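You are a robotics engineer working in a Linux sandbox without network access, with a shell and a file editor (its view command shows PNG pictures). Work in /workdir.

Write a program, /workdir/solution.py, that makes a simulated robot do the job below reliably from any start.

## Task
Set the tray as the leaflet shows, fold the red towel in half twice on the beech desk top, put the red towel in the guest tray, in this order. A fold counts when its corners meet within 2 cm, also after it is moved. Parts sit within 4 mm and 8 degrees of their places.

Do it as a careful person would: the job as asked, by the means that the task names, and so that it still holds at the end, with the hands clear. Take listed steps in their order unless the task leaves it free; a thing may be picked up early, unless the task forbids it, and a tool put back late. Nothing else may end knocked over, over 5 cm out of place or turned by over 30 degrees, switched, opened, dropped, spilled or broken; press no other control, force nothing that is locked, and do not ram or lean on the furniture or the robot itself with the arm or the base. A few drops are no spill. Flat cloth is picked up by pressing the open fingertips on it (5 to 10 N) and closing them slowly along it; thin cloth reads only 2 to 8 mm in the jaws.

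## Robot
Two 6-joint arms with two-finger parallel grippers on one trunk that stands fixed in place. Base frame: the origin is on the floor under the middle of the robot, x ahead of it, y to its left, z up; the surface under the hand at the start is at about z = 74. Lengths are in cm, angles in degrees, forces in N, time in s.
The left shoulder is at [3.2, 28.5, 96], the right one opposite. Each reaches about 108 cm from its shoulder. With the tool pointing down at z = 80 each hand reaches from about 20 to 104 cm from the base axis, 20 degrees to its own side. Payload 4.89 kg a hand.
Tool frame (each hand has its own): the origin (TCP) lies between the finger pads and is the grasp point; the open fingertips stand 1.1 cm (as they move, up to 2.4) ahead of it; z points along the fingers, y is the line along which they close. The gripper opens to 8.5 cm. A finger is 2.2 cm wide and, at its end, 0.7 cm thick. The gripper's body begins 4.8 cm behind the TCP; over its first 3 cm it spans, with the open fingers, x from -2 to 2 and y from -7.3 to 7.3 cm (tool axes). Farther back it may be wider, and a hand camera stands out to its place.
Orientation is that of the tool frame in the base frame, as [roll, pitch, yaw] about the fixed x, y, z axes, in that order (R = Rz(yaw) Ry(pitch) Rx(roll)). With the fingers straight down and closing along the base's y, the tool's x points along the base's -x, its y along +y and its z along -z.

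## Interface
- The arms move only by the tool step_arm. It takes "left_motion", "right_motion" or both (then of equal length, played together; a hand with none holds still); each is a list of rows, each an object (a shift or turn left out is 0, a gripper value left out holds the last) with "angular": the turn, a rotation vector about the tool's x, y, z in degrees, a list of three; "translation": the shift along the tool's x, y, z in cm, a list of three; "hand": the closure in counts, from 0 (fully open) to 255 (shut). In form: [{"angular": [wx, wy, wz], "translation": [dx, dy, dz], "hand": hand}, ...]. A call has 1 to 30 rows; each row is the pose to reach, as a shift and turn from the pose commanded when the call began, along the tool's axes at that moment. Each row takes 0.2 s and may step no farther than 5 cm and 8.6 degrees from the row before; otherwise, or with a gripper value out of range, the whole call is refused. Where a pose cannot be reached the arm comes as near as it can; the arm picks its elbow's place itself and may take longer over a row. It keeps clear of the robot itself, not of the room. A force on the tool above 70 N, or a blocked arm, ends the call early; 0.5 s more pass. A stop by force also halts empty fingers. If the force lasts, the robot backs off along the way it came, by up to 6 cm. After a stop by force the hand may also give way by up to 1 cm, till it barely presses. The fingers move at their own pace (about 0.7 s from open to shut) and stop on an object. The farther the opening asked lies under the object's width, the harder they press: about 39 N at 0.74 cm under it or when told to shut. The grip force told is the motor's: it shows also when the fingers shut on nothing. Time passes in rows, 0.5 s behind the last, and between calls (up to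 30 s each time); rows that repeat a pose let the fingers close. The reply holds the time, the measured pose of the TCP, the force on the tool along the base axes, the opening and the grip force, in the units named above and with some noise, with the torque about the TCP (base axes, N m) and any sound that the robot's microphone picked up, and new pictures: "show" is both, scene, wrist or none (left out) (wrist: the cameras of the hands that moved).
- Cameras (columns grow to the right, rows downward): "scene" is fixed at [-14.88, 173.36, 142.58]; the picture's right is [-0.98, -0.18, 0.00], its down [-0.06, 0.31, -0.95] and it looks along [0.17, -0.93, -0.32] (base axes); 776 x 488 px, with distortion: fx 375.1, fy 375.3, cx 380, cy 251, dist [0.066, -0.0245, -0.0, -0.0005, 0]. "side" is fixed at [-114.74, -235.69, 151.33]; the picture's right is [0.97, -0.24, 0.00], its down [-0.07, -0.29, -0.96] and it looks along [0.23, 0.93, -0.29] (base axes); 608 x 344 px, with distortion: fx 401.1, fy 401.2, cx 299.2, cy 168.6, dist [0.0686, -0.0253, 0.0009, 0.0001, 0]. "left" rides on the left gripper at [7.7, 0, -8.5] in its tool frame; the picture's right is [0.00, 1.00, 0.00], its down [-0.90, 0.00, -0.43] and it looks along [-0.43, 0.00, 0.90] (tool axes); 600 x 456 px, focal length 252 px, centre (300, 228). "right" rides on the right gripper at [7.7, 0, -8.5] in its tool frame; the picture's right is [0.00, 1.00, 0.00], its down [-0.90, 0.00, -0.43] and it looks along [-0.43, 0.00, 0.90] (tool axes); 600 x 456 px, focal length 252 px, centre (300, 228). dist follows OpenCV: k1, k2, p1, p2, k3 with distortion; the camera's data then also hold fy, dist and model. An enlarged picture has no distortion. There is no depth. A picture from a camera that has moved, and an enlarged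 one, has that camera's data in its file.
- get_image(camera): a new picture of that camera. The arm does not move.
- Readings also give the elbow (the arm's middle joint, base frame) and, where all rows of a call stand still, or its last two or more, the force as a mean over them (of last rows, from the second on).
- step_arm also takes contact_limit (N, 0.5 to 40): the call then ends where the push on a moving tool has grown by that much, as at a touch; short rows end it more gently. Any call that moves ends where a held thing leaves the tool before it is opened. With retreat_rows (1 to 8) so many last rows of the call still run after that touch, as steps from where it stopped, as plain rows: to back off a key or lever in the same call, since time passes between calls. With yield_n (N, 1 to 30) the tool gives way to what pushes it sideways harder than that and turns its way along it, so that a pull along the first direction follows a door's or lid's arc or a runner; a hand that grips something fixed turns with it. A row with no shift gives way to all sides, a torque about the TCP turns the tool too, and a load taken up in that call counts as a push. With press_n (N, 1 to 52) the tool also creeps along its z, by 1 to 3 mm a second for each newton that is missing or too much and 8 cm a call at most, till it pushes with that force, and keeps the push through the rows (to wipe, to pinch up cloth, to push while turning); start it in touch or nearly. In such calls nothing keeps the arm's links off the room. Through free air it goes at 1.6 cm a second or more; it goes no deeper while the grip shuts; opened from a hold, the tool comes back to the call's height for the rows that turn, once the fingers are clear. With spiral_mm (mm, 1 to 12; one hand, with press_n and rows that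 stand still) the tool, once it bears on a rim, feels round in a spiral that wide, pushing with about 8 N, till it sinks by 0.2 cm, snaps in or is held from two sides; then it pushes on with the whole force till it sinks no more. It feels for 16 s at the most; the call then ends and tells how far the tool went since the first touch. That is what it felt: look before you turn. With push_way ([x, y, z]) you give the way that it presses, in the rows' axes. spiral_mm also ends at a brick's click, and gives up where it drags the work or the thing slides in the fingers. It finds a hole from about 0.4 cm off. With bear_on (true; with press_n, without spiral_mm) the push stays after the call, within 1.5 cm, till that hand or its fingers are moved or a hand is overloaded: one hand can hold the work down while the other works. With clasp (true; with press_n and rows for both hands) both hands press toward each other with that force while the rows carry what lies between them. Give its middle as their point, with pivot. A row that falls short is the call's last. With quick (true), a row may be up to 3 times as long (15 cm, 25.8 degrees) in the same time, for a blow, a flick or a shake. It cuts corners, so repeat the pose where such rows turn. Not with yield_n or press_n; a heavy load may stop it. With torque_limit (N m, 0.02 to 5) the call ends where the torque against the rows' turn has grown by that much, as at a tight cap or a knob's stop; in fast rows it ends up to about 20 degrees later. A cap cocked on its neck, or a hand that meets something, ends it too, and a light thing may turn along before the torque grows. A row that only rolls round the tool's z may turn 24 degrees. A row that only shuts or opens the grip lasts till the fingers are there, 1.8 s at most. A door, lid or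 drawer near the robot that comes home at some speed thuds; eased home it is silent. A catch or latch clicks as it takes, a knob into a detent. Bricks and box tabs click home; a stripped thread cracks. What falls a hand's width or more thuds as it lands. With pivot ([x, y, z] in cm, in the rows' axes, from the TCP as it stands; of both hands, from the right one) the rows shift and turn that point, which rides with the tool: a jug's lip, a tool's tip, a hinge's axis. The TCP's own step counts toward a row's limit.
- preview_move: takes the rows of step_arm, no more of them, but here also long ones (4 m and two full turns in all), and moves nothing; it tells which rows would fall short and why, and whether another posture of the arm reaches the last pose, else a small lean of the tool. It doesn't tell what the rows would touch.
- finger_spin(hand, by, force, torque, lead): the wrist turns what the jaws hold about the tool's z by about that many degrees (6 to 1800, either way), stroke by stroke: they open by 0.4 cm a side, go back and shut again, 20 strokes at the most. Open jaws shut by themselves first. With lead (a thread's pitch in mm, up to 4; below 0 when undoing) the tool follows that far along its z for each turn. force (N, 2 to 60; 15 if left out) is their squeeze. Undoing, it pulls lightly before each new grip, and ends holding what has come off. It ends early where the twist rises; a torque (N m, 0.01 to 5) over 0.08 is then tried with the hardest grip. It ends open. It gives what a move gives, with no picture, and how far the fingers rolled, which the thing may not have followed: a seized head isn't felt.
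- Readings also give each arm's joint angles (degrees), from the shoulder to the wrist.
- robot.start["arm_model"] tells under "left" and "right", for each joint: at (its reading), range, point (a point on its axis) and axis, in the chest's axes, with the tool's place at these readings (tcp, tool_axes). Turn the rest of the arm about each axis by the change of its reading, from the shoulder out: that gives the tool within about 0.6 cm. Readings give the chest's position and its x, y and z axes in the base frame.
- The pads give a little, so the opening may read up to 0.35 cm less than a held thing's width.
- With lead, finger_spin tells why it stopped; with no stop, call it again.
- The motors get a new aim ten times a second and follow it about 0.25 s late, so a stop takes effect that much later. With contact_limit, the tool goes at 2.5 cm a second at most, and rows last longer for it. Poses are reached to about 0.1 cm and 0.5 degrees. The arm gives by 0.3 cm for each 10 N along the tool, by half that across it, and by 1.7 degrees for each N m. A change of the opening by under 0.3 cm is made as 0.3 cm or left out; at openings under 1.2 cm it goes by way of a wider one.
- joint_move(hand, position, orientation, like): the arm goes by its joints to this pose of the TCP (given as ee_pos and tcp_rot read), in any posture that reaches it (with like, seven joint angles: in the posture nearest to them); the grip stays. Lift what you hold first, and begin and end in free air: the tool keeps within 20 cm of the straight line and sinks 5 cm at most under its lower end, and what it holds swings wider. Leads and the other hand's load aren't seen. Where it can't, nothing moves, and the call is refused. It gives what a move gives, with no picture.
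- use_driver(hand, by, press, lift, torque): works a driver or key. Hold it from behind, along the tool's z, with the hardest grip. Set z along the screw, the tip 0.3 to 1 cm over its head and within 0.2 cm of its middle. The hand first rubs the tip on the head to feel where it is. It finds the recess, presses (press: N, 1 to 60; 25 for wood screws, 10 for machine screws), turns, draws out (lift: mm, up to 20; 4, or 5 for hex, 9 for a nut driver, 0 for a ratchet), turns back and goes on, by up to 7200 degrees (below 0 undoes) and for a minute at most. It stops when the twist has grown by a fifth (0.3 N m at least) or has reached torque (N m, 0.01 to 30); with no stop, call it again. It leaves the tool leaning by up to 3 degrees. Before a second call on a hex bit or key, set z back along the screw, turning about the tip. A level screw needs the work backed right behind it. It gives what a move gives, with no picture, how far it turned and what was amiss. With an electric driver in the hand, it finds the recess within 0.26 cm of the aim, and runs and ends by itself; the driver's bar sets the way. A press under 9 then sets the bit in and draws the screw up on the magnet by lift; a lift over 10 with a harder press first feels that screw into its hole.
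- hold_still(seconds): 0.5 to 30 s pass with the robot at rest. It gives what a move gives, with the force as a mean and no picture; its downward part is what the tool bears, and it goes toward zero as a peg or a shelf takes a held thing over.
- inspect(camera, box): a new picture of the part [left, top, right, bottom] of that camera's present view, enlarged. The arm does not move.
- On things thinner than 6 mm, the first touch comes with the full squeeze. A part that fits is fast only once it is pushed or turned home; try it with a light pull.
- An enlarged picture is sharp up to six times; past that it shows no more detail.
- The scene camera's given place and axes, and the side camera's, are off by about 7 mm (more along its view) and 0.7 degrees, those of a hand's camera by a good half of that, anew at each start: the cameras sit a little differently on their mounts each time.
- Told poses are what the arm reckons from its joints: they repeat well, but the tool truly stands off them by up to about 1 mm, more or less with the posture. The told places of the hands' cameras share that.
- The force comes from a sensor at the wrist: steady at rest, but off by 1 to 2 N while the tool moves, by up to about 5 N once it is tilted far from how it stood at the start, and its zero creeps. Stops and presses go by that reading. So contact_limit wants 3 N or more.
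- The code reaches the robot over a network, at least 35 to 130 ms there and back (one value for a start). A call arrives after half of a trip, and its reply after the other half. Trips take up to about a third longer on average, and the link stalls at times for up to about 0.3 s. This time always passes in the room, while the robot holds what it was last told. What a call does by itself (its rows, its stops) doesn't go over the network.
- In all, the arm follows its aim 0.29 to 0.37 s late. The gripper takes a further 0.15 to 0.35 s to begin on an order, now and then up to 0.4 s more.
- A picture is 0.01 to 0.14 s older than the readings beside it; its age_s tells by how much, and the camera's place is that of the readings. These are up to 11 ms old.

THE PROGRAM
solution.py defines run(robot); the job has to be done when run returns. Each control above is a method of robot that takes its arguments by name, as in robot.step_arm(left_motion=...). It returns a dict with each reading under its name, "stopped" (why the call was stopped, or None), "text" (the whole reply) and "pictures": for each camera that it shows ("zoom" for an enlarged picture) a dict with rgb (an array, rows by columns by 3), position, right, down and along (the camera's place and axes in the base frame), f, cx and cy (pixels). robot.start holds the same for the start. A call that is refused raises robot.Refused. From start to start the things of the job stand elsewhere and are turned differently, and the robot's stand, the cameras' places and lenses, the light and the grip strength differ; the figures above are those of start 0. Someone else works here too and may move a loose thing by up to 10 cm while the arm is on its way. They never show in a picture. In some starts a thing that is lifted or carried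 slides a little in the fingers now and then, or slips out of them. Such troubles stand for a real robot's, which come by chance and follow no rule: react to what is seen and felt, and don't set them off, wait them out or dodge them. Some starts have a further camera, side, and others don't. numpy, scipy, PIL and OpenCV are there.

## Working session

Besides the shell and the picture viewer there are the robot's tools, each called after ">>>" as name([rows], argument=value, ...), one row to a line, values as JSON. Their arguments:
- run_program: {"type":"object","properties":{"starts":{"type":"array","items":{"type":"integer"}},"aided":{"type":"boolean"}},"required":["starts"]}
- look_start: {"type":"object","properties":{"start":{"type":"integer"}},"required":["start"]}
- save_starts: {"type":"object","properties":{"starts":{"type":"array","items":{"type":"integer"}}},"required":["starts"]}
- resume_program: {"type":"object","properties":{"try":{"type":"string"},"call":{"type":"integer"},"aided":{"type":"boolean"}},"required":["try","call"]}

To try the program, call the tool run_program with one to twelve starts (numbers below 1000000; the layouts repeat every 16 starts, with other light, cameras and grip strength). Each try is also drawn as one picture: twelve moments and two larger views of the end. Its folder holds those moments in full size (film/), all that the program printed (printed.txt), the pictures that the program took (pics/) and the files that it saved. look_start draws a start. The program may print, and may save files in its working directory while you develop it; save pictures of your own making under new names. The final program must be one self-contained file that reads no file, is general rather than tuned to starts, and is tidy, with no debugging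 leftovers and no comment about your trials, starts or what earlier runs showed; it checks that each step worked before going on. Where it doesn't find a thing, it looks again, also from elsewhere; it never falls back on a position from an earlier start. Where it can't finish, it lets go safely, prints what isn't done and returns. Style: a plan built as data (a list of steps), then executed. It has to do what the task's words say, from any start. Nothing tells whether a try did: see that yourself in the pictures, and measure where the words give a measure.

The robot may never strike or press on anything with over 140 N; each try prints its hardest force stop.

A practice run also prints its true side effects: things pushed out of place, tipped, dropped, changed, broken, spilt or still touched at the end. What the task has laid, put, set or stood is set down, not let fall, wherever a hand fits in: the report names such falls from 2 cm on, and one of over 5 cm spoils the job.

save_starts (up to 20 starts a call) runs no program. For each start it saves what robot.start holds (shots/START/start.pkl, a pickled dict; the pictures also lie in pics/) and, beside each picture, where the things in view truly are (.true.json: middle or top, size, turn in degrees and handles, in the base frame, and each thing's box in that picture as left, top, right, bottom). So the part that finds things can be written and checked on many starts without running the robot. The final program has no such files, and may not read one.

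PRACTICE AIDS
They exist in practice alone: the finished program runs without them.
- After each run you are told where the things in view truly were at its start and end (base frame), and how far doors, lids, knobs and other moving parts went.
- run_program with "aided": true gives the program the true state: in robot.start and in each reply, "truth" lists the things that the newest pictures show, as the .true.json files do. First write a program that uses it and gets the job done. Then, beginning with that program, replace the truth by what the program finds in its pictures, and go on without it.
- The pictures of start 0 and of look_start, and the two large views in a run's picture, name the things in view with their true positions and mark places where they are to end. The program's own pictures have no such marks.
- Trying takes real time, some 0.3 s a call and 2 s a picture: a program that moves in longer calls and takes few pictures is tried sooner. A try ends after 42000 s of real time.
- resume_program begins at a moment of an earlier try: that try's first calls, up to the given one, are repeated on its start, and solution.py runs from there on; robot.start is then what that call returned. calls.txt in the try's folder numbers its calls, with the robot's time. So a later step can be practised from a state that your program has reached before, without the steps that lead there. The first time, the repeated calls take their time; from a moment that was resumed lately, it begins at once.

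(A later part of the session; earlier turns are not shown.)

```bash
cd /workdir && ls -la . src dev && wc -l src/*.py
```

```text
.:
total 116
drwxr-xr-x  9 agent agent  4096 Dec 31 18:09 .
drwxr-xr-x 22 root  root   4096 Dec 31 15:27 ..
-rw-r--r--  1 agent agent   480 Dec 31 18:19 build.py
drwxr-xr-x  3 agent agent  4096 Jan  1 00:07 dev
-rw-r--r--  1 agent agent   790 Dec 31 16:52 mont.py
drwxr-xr-x  2 agent agent  4096 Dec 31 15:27 pics
drwxr-xr-x 49 agent agent  4096 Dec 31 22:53 runs
drwxr-xr-x 18 agent agent  4096 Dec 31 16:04 shots
-rw-r--r--  1 agent agent 64089 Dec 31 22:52 solution.py
drwxr-xr-x  2 agent agent  4096 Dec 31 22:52 src
drwxr-xr-x  3 agent agent  4096 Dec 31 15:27 start0
-rw-r--r--  1 agent agent   628 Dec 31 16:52 truths.py
drwxr-xr-x  2 agent agent  4096 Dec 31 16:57 view

dev:
total 244
drwxr-xr-x 3 agent agent  4096 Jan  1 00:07 .
drwxr-xr-x 9 agent agent  4096 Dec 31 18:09 ..
drwxr-xr-x 2 agent agent  4096 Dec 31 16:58 __pycache__
-rw-r--r-- 1 agent agent  2897 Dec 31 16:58 base.py
-rw-r--r-- 1 agent agent   846 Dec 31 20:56 common.py
-rw-r--r-- 1 agent agent  4659 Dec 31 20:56 common_old.py
-rw-r--r-- 1 agent agent  1804 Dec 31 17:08 debug.py
-rw-r--r-- 1 agent agent  1490 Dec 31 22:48 e_all.py
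-rw-r--r-- 1 agent agent  1423 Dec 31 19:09 e_f1.py
-rw-r--r-- 1 agent agent  1366 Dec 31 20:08 e_f2.py
-rw-r--r-- 1 agent agent   970 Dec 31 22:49 e_pose.py
-rw-r--r-- 1 agent agent   955 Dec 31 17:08 e_survey.py
-rw-r--r-- 1 agent agent  2447 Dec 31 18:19 e_t1.py
-rw-r--r-- 1 agent agent  2173 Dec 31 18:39 e_t2.py
-rw-r--r-- 1 agent agent    37 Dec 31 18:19 e_tray.py
-rw-r--r-- 1 agent agent 12601 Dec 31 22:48 g_towel_013.py.txt
-rw-r--r-- 1 agent agent 59943 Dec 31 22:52 lib.py
-rw-r--r-- 1 agent agent  4311 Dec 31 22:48 mock.py
-rw-r--r-- 1 agent agent   634 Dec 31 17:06 pics.py
-rw-r--r-- 1 agent agent  1386 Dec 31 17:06 prof.py
-rw-r--r-- 1 agent agent   286 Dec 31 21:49 rep.sh
-rw-r--r-- 1 agent agent  1089 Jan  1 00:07 sheet.py
-rw-r--r-- 1 agent agent  1048 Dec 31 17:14 t1.py
-rw-r--r-- 1 agent agent   605 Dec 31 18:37 t10.py
-rw-r--r-- 1 agent agent   358 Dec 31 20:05 t11.py
-rw-r--r-- 1 agent agent   188 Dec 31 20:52 t12.py
-rw-r--r-- 1 agent agent   467 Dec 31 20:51 t13.py
-rw-r--r-- 1 agent agent   872 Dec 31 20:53 t14.py
-rw-r--r-- 1 agent agent   857 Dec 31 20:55 t15.py
-rw-r--r-- 1 agent agent   627 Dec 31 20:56 t16.py
-rw-r--r-- 1 agent agent   604 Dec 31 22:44 t17.py
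-rw-r--r-- 1 agent agent  1182 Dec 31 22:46 t18.py
-rw-r--r-- 1 agent agent  1476 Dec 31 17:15 t2.py
-rw-r--r-- 1 agent agent  1998 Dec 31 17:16 t3.py
-rw-r--r-- 1 agent agent   516 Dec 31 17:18 t4.py
-rw-r--r-- 1 agent agent   737 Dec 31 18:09 t5.py
-rw-r--r-- 1 agent agent  1115 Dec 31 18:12 t6.py
-rw-r--r-- 1 agent agent  1452 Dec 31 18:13 t7.py
-rw-r--r-- 1 agent agent  1709 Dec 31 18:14 t8.py
-rw-r--r-- 1 agent agent   356 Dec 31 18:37 t9.py
-rw-r--r-- 1 agent agent  2131 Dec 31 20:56 util.py
-rw-r--r-- 1 agent agent   627 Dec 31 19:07 zooms.py

src:
total 80
drwxr-xr-x 2 agent agent  4096 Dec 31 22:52 .
drwxr-xr-x 9 agent agent  4096 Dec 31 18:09 ..
-rw-r--r-- 1 agent agent   764 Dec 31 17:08 a_head.py
-rw-r--r-- 1 agent agent  7840 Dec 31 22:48 b_motion.py
-rw-r--r-- 1 agent agent 12409 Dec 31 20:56 c_vision.py
-rw-r--r-- 1 agent agent  5792 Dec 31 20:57 d_bench.py
-rw-r--r-- 1 agent agent 11507 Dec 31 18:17 e_tray.py
-rw-r--r-- 1 agent agent  6097 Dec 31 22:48 f_cloth.py
-rw-r--r-- 1 agent agent 15534 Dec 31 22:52 g_towel.py
   25 src/a_head.py
  179 src/b_motion.py
  265 src/c_vision.py
  130 src/d_bench.py
  243 src/e_tray.py
  120 src/f_cloth.py
  311 src/g_towel.py
 1273 total
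```

```bash
cd /workdir && cat src/a_head.py src/b_motion.py
```

```text
"""Set the guest tea tray, fold the red towel twice and lay it in the tray.

Lengths are in cm and angles in degrees, in the robot's base frame.  A hand's pose is the
6-vector (x, y, z, yaw, lean x, lean y): at yaw 0 the hand camera looks along +x and the jaws
close along y; the lean is the way the fingers point off the vertical, its length the angle.
"""
import itertools
from dataclasses import dataclass

import cv2
import numpy as np
from scipy import ndimage, optimize
from scipy.spatial.transform import Rotation

HANDS = ("left", "right")
SIDE = {"left": 1.0, "right": -1.0}
UP = np.array([0.0, 0.0, 1.0])
TOOL_DOWN = np.diag([-1.0, 1.0, -1.0])
DESK_GUESS = 74.0
OPEN = 8.5
YAW_LIMIT = 125.0


class Trouble(Exception):
    """A step did not work out."""


# ---------------------------------------------------------------- geometry

def unit(vector):
    return np.asarray(vector, float) / max(np.linalg.norm(vector), 1e-9)


def heading(angle):
    return np.array([np.cos(np.radians(angle)), np.sin(np.radians(angle))])


def bearing(vector):
    return float(np.degrees(np.arctan2(vector[1], vector[0])))


def wrap(angle, period=360.0):
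    return (angle + period / 2) % period - period / 2


def across(vector):
    return np.array([-vector[1], vector[0]])


def gap(a, b):
    return float(np.linalg.norm(np.asarray(a)[:2] - np.asarray(b)[:2]))


def pose_at(xy, z, yaw=0.0, lean=(0.0, 0.0)):
    return np.array([xy[0], xy[1], z, yaw, lean[0], lean[1]], float)


def shifted(pose, xy=(0.0, 0.0), z=0.0):
    return pose + np.array([xy[0], xy[1], z, 0.0, 0.0, 0.0])


def swing(lean):
    return Rotation.from_rotvec([lean[1], -lean[0], 0.0], degrees=True).as_matrix()


def axes_of(pose):
    return swing(pose[4:]) @ Rotation.from_euler("z", pose[3], degrees=True).as_matrix() @ TOOL_DOWN


def tip_length(opening):
    """How far the fingertips stand ahead of the TCP at this opening."""
    return float(np.interp(opening, [0.0, 2.0, 4.5, 5.8, 7.0, 8.5], [2.45, 2.42, 2.2, 1.98, 1.68, 1.1]))


def tip_pose(xy, z, opening, yaw=0.0, lean=(0.0, 0.0)):
    """The pose that puts the point between the fingertips at this place."""
    pose = pose_at(xy, z, yaw, lean)
    pose[:3] -= tip_length(opening) * axes_of(pose)[:, 2]
    return pose


# ---------------------------------------------------------------- the arms

class Arms:
    """Moves the hands along paths of poses and keeps the newest readings."""

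    STILL = {"translation": [0.0, 0.0, 0.0], "angular": [0.0, 0.0, 0.0]}

    def __init__(self, robot):
        self.robot = robot
        self.reply = robot.start
        self.halt = None
        self.aim = dict.fromkeys(HANDS, np.zeros(6))
        self.aim = {hand: self.measured(hand) for hand in HANDS}
        self.links = {hand: self._links(hand) for hand in HANDS}

    def _links(self, hand):
        model = self.robot.start["arm_model"][hand]
        point, axis = np.array(model["point"]), np.array(model["axis"])
        tcp, along = np.array(model["tcp"]), np.array(model["tool_axes"])[2]
        hinge = unit(axis[1])
        wrist = (tcp - point[5]) @ along
        centre = tcp - wrist * along

        def span(a, b):
            return np.linalg.norm(np.cross(a - b, hinge))

        return {"shoulder": point[0] + self.robot.start["chest position"], "wrist": wrist,
                "aside": (centre - point[0]) @ hinge, "offset": span(centre, point[4]),
                "length": span(point[3], point[1]) + span(point[4], point[3])}

    def spare_reach(self, hand, pose):
        """How much longer the arm could stretch at this pose."""
        link, along = self.links[hand], axes_of(pose)[:, 2]
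        centre = pose[:3] - link["wrist"] * along - link["shoulder"]
        turn = bearing(centre) - np.degrees(np.arcsin(link["aside"] / np.linalg.norm(centre[:2])))
        hinge = np.append(across(heading(turn)), 0.0)
        elbow_end = centre - link["offset"] * unit(np.cross(along, hinge))
        return link["length"] - np.linalg.norm(np.cross(elbow_end, hinge))

    def reaching(self, hand, xy, z, yaw, opening=0.0, lean=(0.0, 0.0)):
        """The pose with the fingertips at this place, leaning outward no more than the reach asks for.

        Where it can, it leans so that both fingertips stay level.
        """
        outward = unit(np.asarray(xy)[:2] - self.links[hand]["shoulder"][:2])
        if opening and abs(outward @ heading(yaw)) > 0.6:
            outward = heading(yaw) * np.sign(outward @ heading(yaw))
        for angle in np.arange(0.0, 50.0, 2.0):
            pose = tip_pose(xy, z, opening, yaw, np.asarray(lean) + angle * outward)
            if self.spare_reach(hand, pose) > 2.0:
                break
        return pose

    def measured(self, hand):
        axes = Rotation.from_euler("xyz", self.reply[hand + "_tcp_rot"], degrees=True).as_matrix()
        lean = unit(axes[:2, 2]) * np.degrees(np.arccos(np.clip(-axes[2, 2], -1.0, 1.0)))
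        yaw, near = bearing((swing(lean).T @ axes @ TOOL_DOWN)[:, 0]), self.aim[hand][3]
        point = self.reply[hand + "_ee_pos"]
        return pose_at(point, point[2], near + wrap(yaw - near), lean)

    def pose(self, hand):
        """The pose that the hand was last told to hold."""
        return self.aim[hand].copy()

    def force(self, hand):
        return np.array(self.reply[hand + "_force"], float)

    def opening(self, hand):
        return float(self.reply[hand + "_opening"])

    def _step(self, rows, **options):
        self.reply = self.robot.step_arm(**{hand + "_motion": r for hand, r in rows.items()}, **options)
        errors = {hand: self.measured(hand) - self.aim[hand] for hand in rows}
        short = "press_n" not in options and any(np.linalg.norm(error[:3]) > 1.0 for error in errors.values())
        self.halt = self.reply["stopped"] or ("it fell short" if short else None)
        for hand, error in errors.items():
            self.aim[hand] = self.aim[hand] + (1.0 if self.halt or "press_n" in options else 0.25) * error
        return bool(self.halt)

    @staticmethod
    def _counts(opening):
        return int(np.clip(round(255 * (1 - opening / OPEN)), 0, 255))

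    def move(self, paths, step=4.5, opening=None, **options):
        """Play equally long lists of poses together.  Returns True if the move was stopped."""
        paths = {hand: np.vstack([self.pose(hand), path]) for hand, path in paths.items()}
        legs = np.array([np.diff(path, axis=0) for path in paths.values()])
        shift = np.linalg.norm(legs[..., :3], axis=2) / step
        turn = np.hypot(legs[..., 3], np.linalg.norm(legs[..., 4:], axis=2)) / 7.5
        clock = np.append(0.0, np.cumsum(np.maximum(shift, turn).max(axis=0) + 1e-6))
        ticks = np.linspace(0.0, clock[-1], int(np.ceil(clock[-1])) + 1)[1:]
        if "contact_limit" not in options:
            ticks = np.append(ticks[:-1], clock[-1] - np.array([0.25 * ticks[0], 0.0]))
        for part in np.array_split(ticks, int(np.ceil(len(ticks) / 30))):
            rows = {}
            for hand, path in paths.items():
                poses = np.array([np.interp(part, clock, column) for column in path.T]).T
                rows[hand] = [self._row(self.aim[hand], pose, opening) for pose in poses]
                self.aim[hand] = poses[-1]
            if self._step(rows, **options):
                return True
        return False

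    def _row(self, start, pose, opening):
        axes = axes_of(start)
        turn = Rotation.from_matrix(axes.T @ axes_of(pose)).as_rotvec(degrees=True)
        row = {"translation": (axes.T @ (pose - start)[:3]).tolist(), "angular": turn.tolist()}
        return row if opening is None else dict(row, hand=self._counts(opening))

    def grip(self, hands, *openings, **options):
        """Take the jaws through these openings with the hands at rest."""
        rows = [dict(self.STILL, hand=self._counts(opening)) for opening in openings]
        return self._step({hand: rows for hand in hands}, **options)

    def grip_aside(self, hand, start, end, way, **options):
        """Change the opening slowly, while the finger that is on this side of the hand stays where it is."""
        pose, openings = self.pose(hand), np.linspace(start, end, int(abs(start - end) / 0.4) + 1)[1:]
        rows = [self._row(pose, shifted(pose, way * (start - opening) / 2), opening) for opening in openings]
        self.aim[hand] = shifted(pose, way * (start - end) / 2)
        return self._step({hand: rows}, **options)

    def rest(self, hands, rows=2, **options):
        return self._step({hand: [self.STILL] * rows for hand in hands}, **options)
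```

```bash
cd /workdir && cat src/g_towel.py
```

```text
# ---------------------------------------------------------------- handling the towel

PINCH_FORCE = 7.0
COMPARTMENT = np.array([24.4, 19.8])
AHEAD, LEFT = np.array([1.0, 0.0]), np.array([0.0, 1.0])


def work_centre(bench):
    """The middle of the free desk top beside the tray."""
    return np.array([bench.front + 17.0, max(bench.places[BIG_RING][1] + 40.0, 3.0)])


def tray_centre(bench):
    """The middle of the tray's towel compartment, as the rings tell it."""
    return np.mean([bench.places[ring][:2] for ring in RINGS], axis=0) - (18.1, 0.0)


def fingertips(bench, hand):
    pose = bench.arms.pose(hand)
    return (pose[:3] + tip_length(0.0) * axes_of(pose)[:, 2])[:2]


def hand_at(bench, hand, xy, height, yaw, lean=(0.0, 0.0)):
    return bench.arms.reaching(hand, xy, bench.desk + height, yaw, lean=lean)


def see_towel(bench, hand, xy, height=0.3):
    """Look down on the towel with one hand, the other out of the way; if need be from other places."""
    other, = set(HANDS) - {hand}
    for spot_xy in (xy, None, (75.0, 32.0 * SIDE[hand]), None, (72.0, 0.0), None):
        if spot_xy is None and cloth.share > 0.02:
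            spot_xy = cloth.points.mean(axis=0)
        if spot_xy is not None:
            above = bench.within_reach(hand, pose_at(spot_xy, bench.desk + 38.0))
            bench.go_both({hand: [bench.raised(hand, 14.0), above], other: [bench.raised(other, 14.0), bench.parked(other)]},
                          opening=OPEN, show="wrist")
            cloth = Cloth(bench, bench.shown(hand), height)
            snapshot(bench, hand, cloth)
            if cloth.is_whole():
                return cloth
    raise Trouble("the towel is not to be seen")


def check_pinch(bench, hands, least=0.08):
    for hand in hands:
        if bench.arms.opening(hand) < least:
            raise Trouble(f"the towel is not in the {hand} hand")


def touch(bench, cloth, grips, opening):
    """Press the open fingertips on the cloth, if it still lies as it did.  Grips are {hand: (place, yaw, lean)}."""
    arms, hands = bench.arms, list(grips)
    bench.go_both({hand: [arms.reaching(hand, xy, bench.desk + height, yaw, opening, lean) for height in (12.0, 1.3)]
                   for hand, (xy, yaw, lean) in grips.items()}, opening=opening, show="wrist")
    for hand, (xy, _, _) in grips.items():
        close = Cloth(bench, bench.shown(hand))
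        shown = close.seen & cloth.seen & within(xy, 10.0)
        note('   pinch at', hand, np.round(xy, 1), 'changed %.2f' % np.mean((close.mask != cloth.mask)[shown]))
    arms.rest(hands, 5, press_n=PINCH_FORCE)


def lift_off(bench, hands):
    bench.go_both({hand: [shifted(bench.arms.pose(hand), z=3.0)] for hand in hands}, step=2.0, show="wrist")
    note('   pinched', [bench.arms.opening(hand) for hand in hands])
    check_pinch(bench, hands)


def pinch(bench, cloth, grips, opening):
    """Gather the cloth between the fingertips into a ridge, and raise it a little."""
    touch(bench, cloth, grips, opening)
    bench.arms.grip(list(grips), *np.linspace(opening, 1.3, int(opening))[1:], 0.0, press_n=PINCH_FORCE)
    lift_off(bench, list(grips))


def corner_grip(corner, depth, yaw_near=0.0):
    """The grip across a corner, with the yaw nearest to the one given."""
    return corner.tip + depth * corner.inward, yaw_near + wrap(bearing(corner.inward) - yaw_near, 180.0), (0.0, 0.0)


def carry(bench, paths, step=2.5):
    bench.go_both(paths, step=step, show="wrist")
    check_pinch(bench, paths)


def let_go(bench, hands, opening=4.5, **options):
    bench.arms.grip(hands, *np.linspace(0.0, opening, 5 if options else 3)[1:], **options)
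    bench.go_both({hand: [bench.within_reach(hand, shifted(bench.arms.pose(hand), z=9.0))] for hand in hands}, step=3.0)


class Line:
    """The towel hanging between both hands, as from a clothes line."""

    def __init__(self, bench, leans=(0.0, 0.0)):
        left, right = (fingertips(bench, hand) for hand in HANDS)
        self.bench, self.leans = bench, dict(zip(HANDS, leans))
        self.middle, self.width, self.angle = (left + right) / 2, gap(left, right), 90.0 + wrap(bearing(left - right) - 90.0)
        self.twists = {hand: bench.arms.pose(hand)[3] - self.angle for hand in HANDS}
        self.height = 3.0

    def _pose(self, hand, middle, height, angle):
        outward = SIDE[hand] * heading(angle)
        return hand_at(self.bench, hand, middle + outward * self.width / 2, height, angle + self.twists[hand],
                       -self.leans[hand] * outward)

    def go(self, *way):
        """Carry it through these places: (its middle, its height, its direction toward the left hand)."""
        states = [np.array([*self.middle, self.height, self.angle])]
        for middle, height, angle in way:
            count = int(abs(angle - states[-1][3]) / 15.0) + 1
            states += list(np.linspace(states[-1], [*middle, height, angle], count + 1)[1:])
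        carry(self.bench, {hand: [self._pose(hand, state[:2], *state[2:]) for state in states[1:]] for hand in HANDS})
        self.middle, self.height, self.angle = way[-1]

    def stretch(self, most):
        """Draw the hands apart till the cloth between them pulls, and keep a width that just holds it straight."""
        arms, more = self.bench.arms, heading(self.angle) * (most - self.width) / 2
        arms.move({hand: [shifted(arms.pose(hand), SIDE[hand] * more)] for hand in HANDS}, step=0.5, contact_limit=3.0, show="wrist")
        check_pinch(self.bench, HANDS)
        self.width = gap(*(fingertips(self.bench, hand) for hand in HANDS)) - 0.7
        note('   stretched to', self.width + 0.7)

    def lay(self, hang, end, way, travel, angle):
        """Let the lower edge brush the desk, then lay all that hangs down behind the hands."""
        start, brush = end - travel * way, max(travel - hang - 1.5, 4.0)
        self.go((start, hang + 2.0, angle))
        self.go((start + brush * way, hang - 2.0, angle), (end, 0.7, angle))


def pick_corner(bench, hand, cloth):
    """The most pointed corner that has room for the hand and lies within its reach."""
    free = bare_wood([cloth.view], bench.desk) | ~cloth.seen | ndimage.binary_dilation(cloth.mask, disc(1.5))
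    things = GRID[~ndimage.binary_closing(free, disc(1.0), border_value=1) & (GRID[..., 0] > bench.front + 3.0)]
    middle = cloth.points.mean(axis=0)

    def cost(corner):
        xy, yaw, _ = corner_grip(corner, 3.0)
        room = np.linalg.norm(things - xy, axis=1).min(initial=10.0)
        reach = bench.arms.spare_reach(hand, tip_pose(xy, bench.desk, 0.0, yaw))
        evenness = cloth.weave(xy, 5.0)[1]
        return corner.angle - 3.0 * gap(corner.tip, middle) - 80.0 * evenness - 12.0 * room - 15.0 * min(reach, 2.0)

    note('      corners', [(c.tip.tolist(), round(c.angle), round(cloth.neatness(c), 2), round(cost(c))) for c in cloth.corners()])
    farthest = cloth.points[np.argmax(np.linalg.norm(cloth.points - middle, axis=1))]
    return min(cloth.corners() or [cloth.corner_at(farthest)], key=cost)


def trail(bench, cloth):
    """Lift the towel by a corner with the left hand and draw it out lengthwise on the desk."""
    (x, y), corner = work_centre(bench), pick_corner(bench, "left", cloth)
    grip = corner_grip(corner, 2.8)
    pinch(bench, cloth, {"left": grip}, 4.8)
    turned = -90.0 if heading(grip[1]) @ corner.inward > 0 else 90.0
    way = (((x - 2.0, y + 6.0), 45.0), ((x - 2.0, y - 24.0), 45.0), ((x - 1.0, y - 14.0), 39.0), ((x, y + 26.0), 2.5))
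    carry(bench, {"left": [hand_at(bench, "left", cloth.points.mean(axis=0), 26.0, grip[1])]
                          + [hand_at(bench, "left", place, height, turned) for place, height in way]}, step=3.3)


def lay_diagonal(bench):
    """Take the far end of the trailed towel too, and lay it down creased along its diagonal."""
    x, y = work_centre(bench)
    cloth = Cloth(bench, bench.view_from("right", (x, y - 8.0), 36.0))
    snapshot(bench, "right", cloth)
    if cloth.share < 0.08:
        raise Trouble("the towel is not to be seen")
    tail = cloth.points[np.argmax(np.linalg.norm(cloth.points - fingertips(bench, "left"), axis=1))]
    note('   tail', tail, 'length', gap(tail, fingertips(bench, "left")))
    if gap(tail, fingertips(bench, "left")) < 24.0:
        raise Trouble("the towel is still bunched up")
    pinch(bench, cloth, {"right": corner_grip(cloth.corner_at(tail, 6.0), 3.0, 90.0)}, 6.0)
    line, front = Line(bench), bench.front
    line.width, line.twists = line.width - 1.0, {"left": bench.arms.pose("left")[3] - 90.0, "right": 0.0}
    line.go(((x, y), 12.0, 90.0), ((front + 28.0, y), 25.0, 90.0))
    line.stretch(44.0)
    line.go(((front + 31.0, y), 23.0, 90.0), ((front + 26.0, y), 18.0, 90.0), ((front + 8.0, y), 1.2, 90.0))
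    let_go(bench, HANDS)


def lay_flat(bench, cloth, corners):
    """Lift a long edge by its corners till the towel hangs open, and lay it down with that edge leading."""
    (left, right), (x, y), front = corners, work_centre(bench), bench.front
    normal = across(left.tip - right.tip)
    way = AHEAD * np.sign(normal[0] * (normal @ (left.tip - cloth.points.mean(axis=0))))
    yaws = {hand: 45.0 * SIDE[hand] * way[0] for hand in HANDS}
    pinch(bench, cloth, {hand: corner_grip(corner, DEPTH, 0.8 * yaws[hand]) for hand, corner in zip(HANDS, corners)}, 2 * DEPTH)
    line = Line(bench)
    line.width, line.twists = min(line.width, 31.0), {hand: yaws[hand] - 90.0 for hand in HANDS}
    line.go(((x, y), 14.0, 90.0), (np.array([x, y]) - 8.0 * way, 28.0, 90.0))
    line.stretch(38.0)
    if way[0] > 0:
        line.go(((front - 4.0, y), 27.5, 90.0))
        line.go(((front - 2.0, y), 22.5, 90.0), ((front + 12.0, y), 10.0, 90.0), ((front + 28.5, y), 0.7, 90.0))
    else:
        line.lay(25.5, np.array([front + 3.5, y]), way, 29.0, 90.0)
    bench.arms.rest(HANDS, 4, press_n=4.0)
    let_go(bench, HANDS, 2 * DEPTH, press_n=4.0)


def lies_flat(cloth):
    box = cloth.box()
    note('   flat? share %.2f' % cloth.share, box.centre.round(1), box.size.round(1), round(bearing(box.axes[0]), 1), round(box.misfit, 1),
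         [(round(c.angle), round(cloth.neatness(c), 2)) for c in cloth.corners()])
    return cloth.share > 0.88 and abs(box.size[0] - TOWEL_LONG) < 1.6 and abs(box.axes[0][1]) > 0.95


def spread_towel(bench):
    """Lay the towel out flat, each time from the edge that lies best."""
    cloth, lays = see_towel(bench, "left", (75.0, 24.0)), 0
    for _ in range(7):
        if lies_flat(cloth) and lays >= 2:
            return cloth
        corners = cloth.free_edge()
        if corners and lays < 4:
            lays += 1
            lay_flat(bench, cloth, corners)
        else:
            lays = 0
            trail(bench, cloth)
            lay_diagonal(bench)
        cloth = see_towel(bench, "left", work_centre(bench), 0.2)
    raise Trouble("the towel does not lie flat")


def crease_ends(cloth, inset):
    """The near and the far end of the line that halves the towel between its left and its right edge."""
    box = cloth.box()
    aside, away = (axis * np.sign(axis[index]) for axis, index in zip(box.axes, (1, 0)))
    ends = []
    for outward in (-away, away):
        end = box.centre @ outward + box.size[1] / 2
        middle = cloth.span(aside, outward, end - 5.5, end - 2.0).mean()
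        ends.append(middle * aside + (cloth.span(outward, aside, middle - 2.5, middle + 2.5)[1] - inset) * outward)
    return ends


def hang_by_crease(bench, cloth, far_hand, opening, half):
    """Pinch both ends of the crease-to-be and lift it, so that the two halves hang side by side."""
    near, far = crease_ends(cloth, 1.6)
    near_hand, = set(HANDS) - {far_hand}
    yaw = bearing(far - near)
    pinch(bench, cloth, {far_hand: (far, yaw, (0.0, 0.0)), near_hand: (near, yaw, NEAR_LEAN * heading(yaw))}, opening)
    line = Line(bench, [NEAR_LEAN * (hand == near_hand) for hand in HANDS])
    line.width -= 0.3
    line.go((line.middle, half, line.angle))
    line.stretch(line.width + 4.0)
    return line


def check_folded(cloth, size, slack):
    box = cloth.box()
    note('   folded? share %.3f' % cloth.share, box.centre.round(1), box.size.round(1), round(bearing(box.axes[0]), 1), round(box.misfit, 1))
    if np.any(np.abs(box.size - size) > slack) or box.misfit > 2.5:
        raise Trouble("the towel's edges do not meet")
    return box


def fold_once(bench, cloth):
    line = hang_by_crease(bench, cloth, "left", 5.0, TOWEL_LONG / 2)
    line.lay(TOWEL_LONG / 2 - 1.8, np.array([bench.front + 24.0, work_centre(bench)[1]]), AHEAD, 28.0, 90.0)
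    let_go(bench, HANDS, 4.0)
    cloth = see_towel(bench, "right", work_centre(bench), 0.4)
    check_folded(cloth, (TOWEL_SHORT, TOWEL_LONG / 2), 2.0)
    return cloth


def fold_twice(bench, cloth):
    line, tray = hang_by_crease(bench, cloth, "right", WIDE, TOWEL_SHORT / 2), tray_centre(bench)
    line.lay(TOWEL_SHORT / 2 - 3.0, np.array([tray[0], max(tray[1] + 20.0, -19.0)]), -LEFT, 27.0, 180.0)
    let_go(bench, HANDS, 4.0)
    cloth = see_towel(bench, "right", (tray[0], tray[1] + 17.0), 0.8)
    check_folded(cloth, (TOWEL_LONG / 2, TOWEL_SHORT / 2), 3.0)
    return cloth


def find_tray(bench, view):
    """The middle of the tray's towel compartment."""
    guess, grid = tray_centre(bench), plane(WORK_X, WORK_Y, bench.desk + 1.8)
    dark = np.where(view.sees(grid), 1.0 - sample(view.colour("wood"), view.project(grid)), 0.5).astype(np.float32)
    x, y = np.meshgrid(np.arange(-60, 61) * CELL, np.arange(-60, 61) * CELL, indexing="ij")
    outside = np.maximum(-x - 12.85, np.abs(y) - 10.5)
    kernel = np.where((np.abs(outside) < 1.3) & (x < 10.0), -np.sign(outside), 0.0)
    score = cv2.filter2D(dark, -1, (kernel / np.sum(kernel > 0)).astype(np.float32)) * within(guess, 12.0)
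    centre = GRID[np.unravel_index(np.argmax(score), score.shape)]
    note('   tray', centre, 'guess', guess.round(1), 'score %.2f' % score.max())
    if score.max() < 0.5:
        raise Trouble("the tray is not to be seen")
    for shape in RINGS + PARTS:
        bench.places[shape] = bench.places[shape] + np.append(centre - guess, 0.0)
    return centre


def stow_towel(bench, cloth):
    """Take the folded towel by its crease and draw it over the rim into the tray."""
    arms, box, tray = bench.arms, cloth.box(), find_tray(bench, cloth.view)
    along, back = box.axes[0], box.axes[1] * np.sign(box.axes[1][1])
    crest = cloth.span(back, along, box.centre @ along - 2.0, box.centre @ along + 2.0)[0]
    xy = (box.centre @ along) * along + (crest + BITE - (BITE + 1.0) / 2) * back
    touch(bench, cloth, {"right": (xy, bearing(back) - 90.0, 2.0 * back)}, BITE + 1.0)
    arms.grip_aside("right", BITE + 1.0, 1.3, back, press_n=PINCH_FORCE)
    arms.grip(["right"], 1.3, 0.0, press_n=PINCH_FORCE)
    lift_off(bench, ["right"])
    start, end = fingertips(bench, "right"), tray - (TOWEL_SHORT / 4 - BITE + 0.6) * LEFT
    carry(bench, {"right": [hand_at(bench, "right", place, height, 0.0) for place, height in
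                            ((start - 0.7 * LIFT * LEFT, LIFT), (end + 0.8 * LIFT * LEFT, LIFT), (end, 1.1))]}, step=2.0)
    arms.grip_aside("right", 0.9, BITE + 0.5, LEFT)
    bench.go("right", shifted(arms.pose("right"), z=9.0), step=3.0)
    cloth = see_towel(bench, "right", tray, 1.3)
    check_folded(cloth, (TOWEL_LONG / 2, TOWEL_SHORT / 2), 3.0)
    if np.any(np.abs(cloth.points - find_tray(bench, cloth.view)).max(axis=0) > COMPARTMENT / 2 + 0.5):
        raise Trouble("the towel does not lie within the tray")
```

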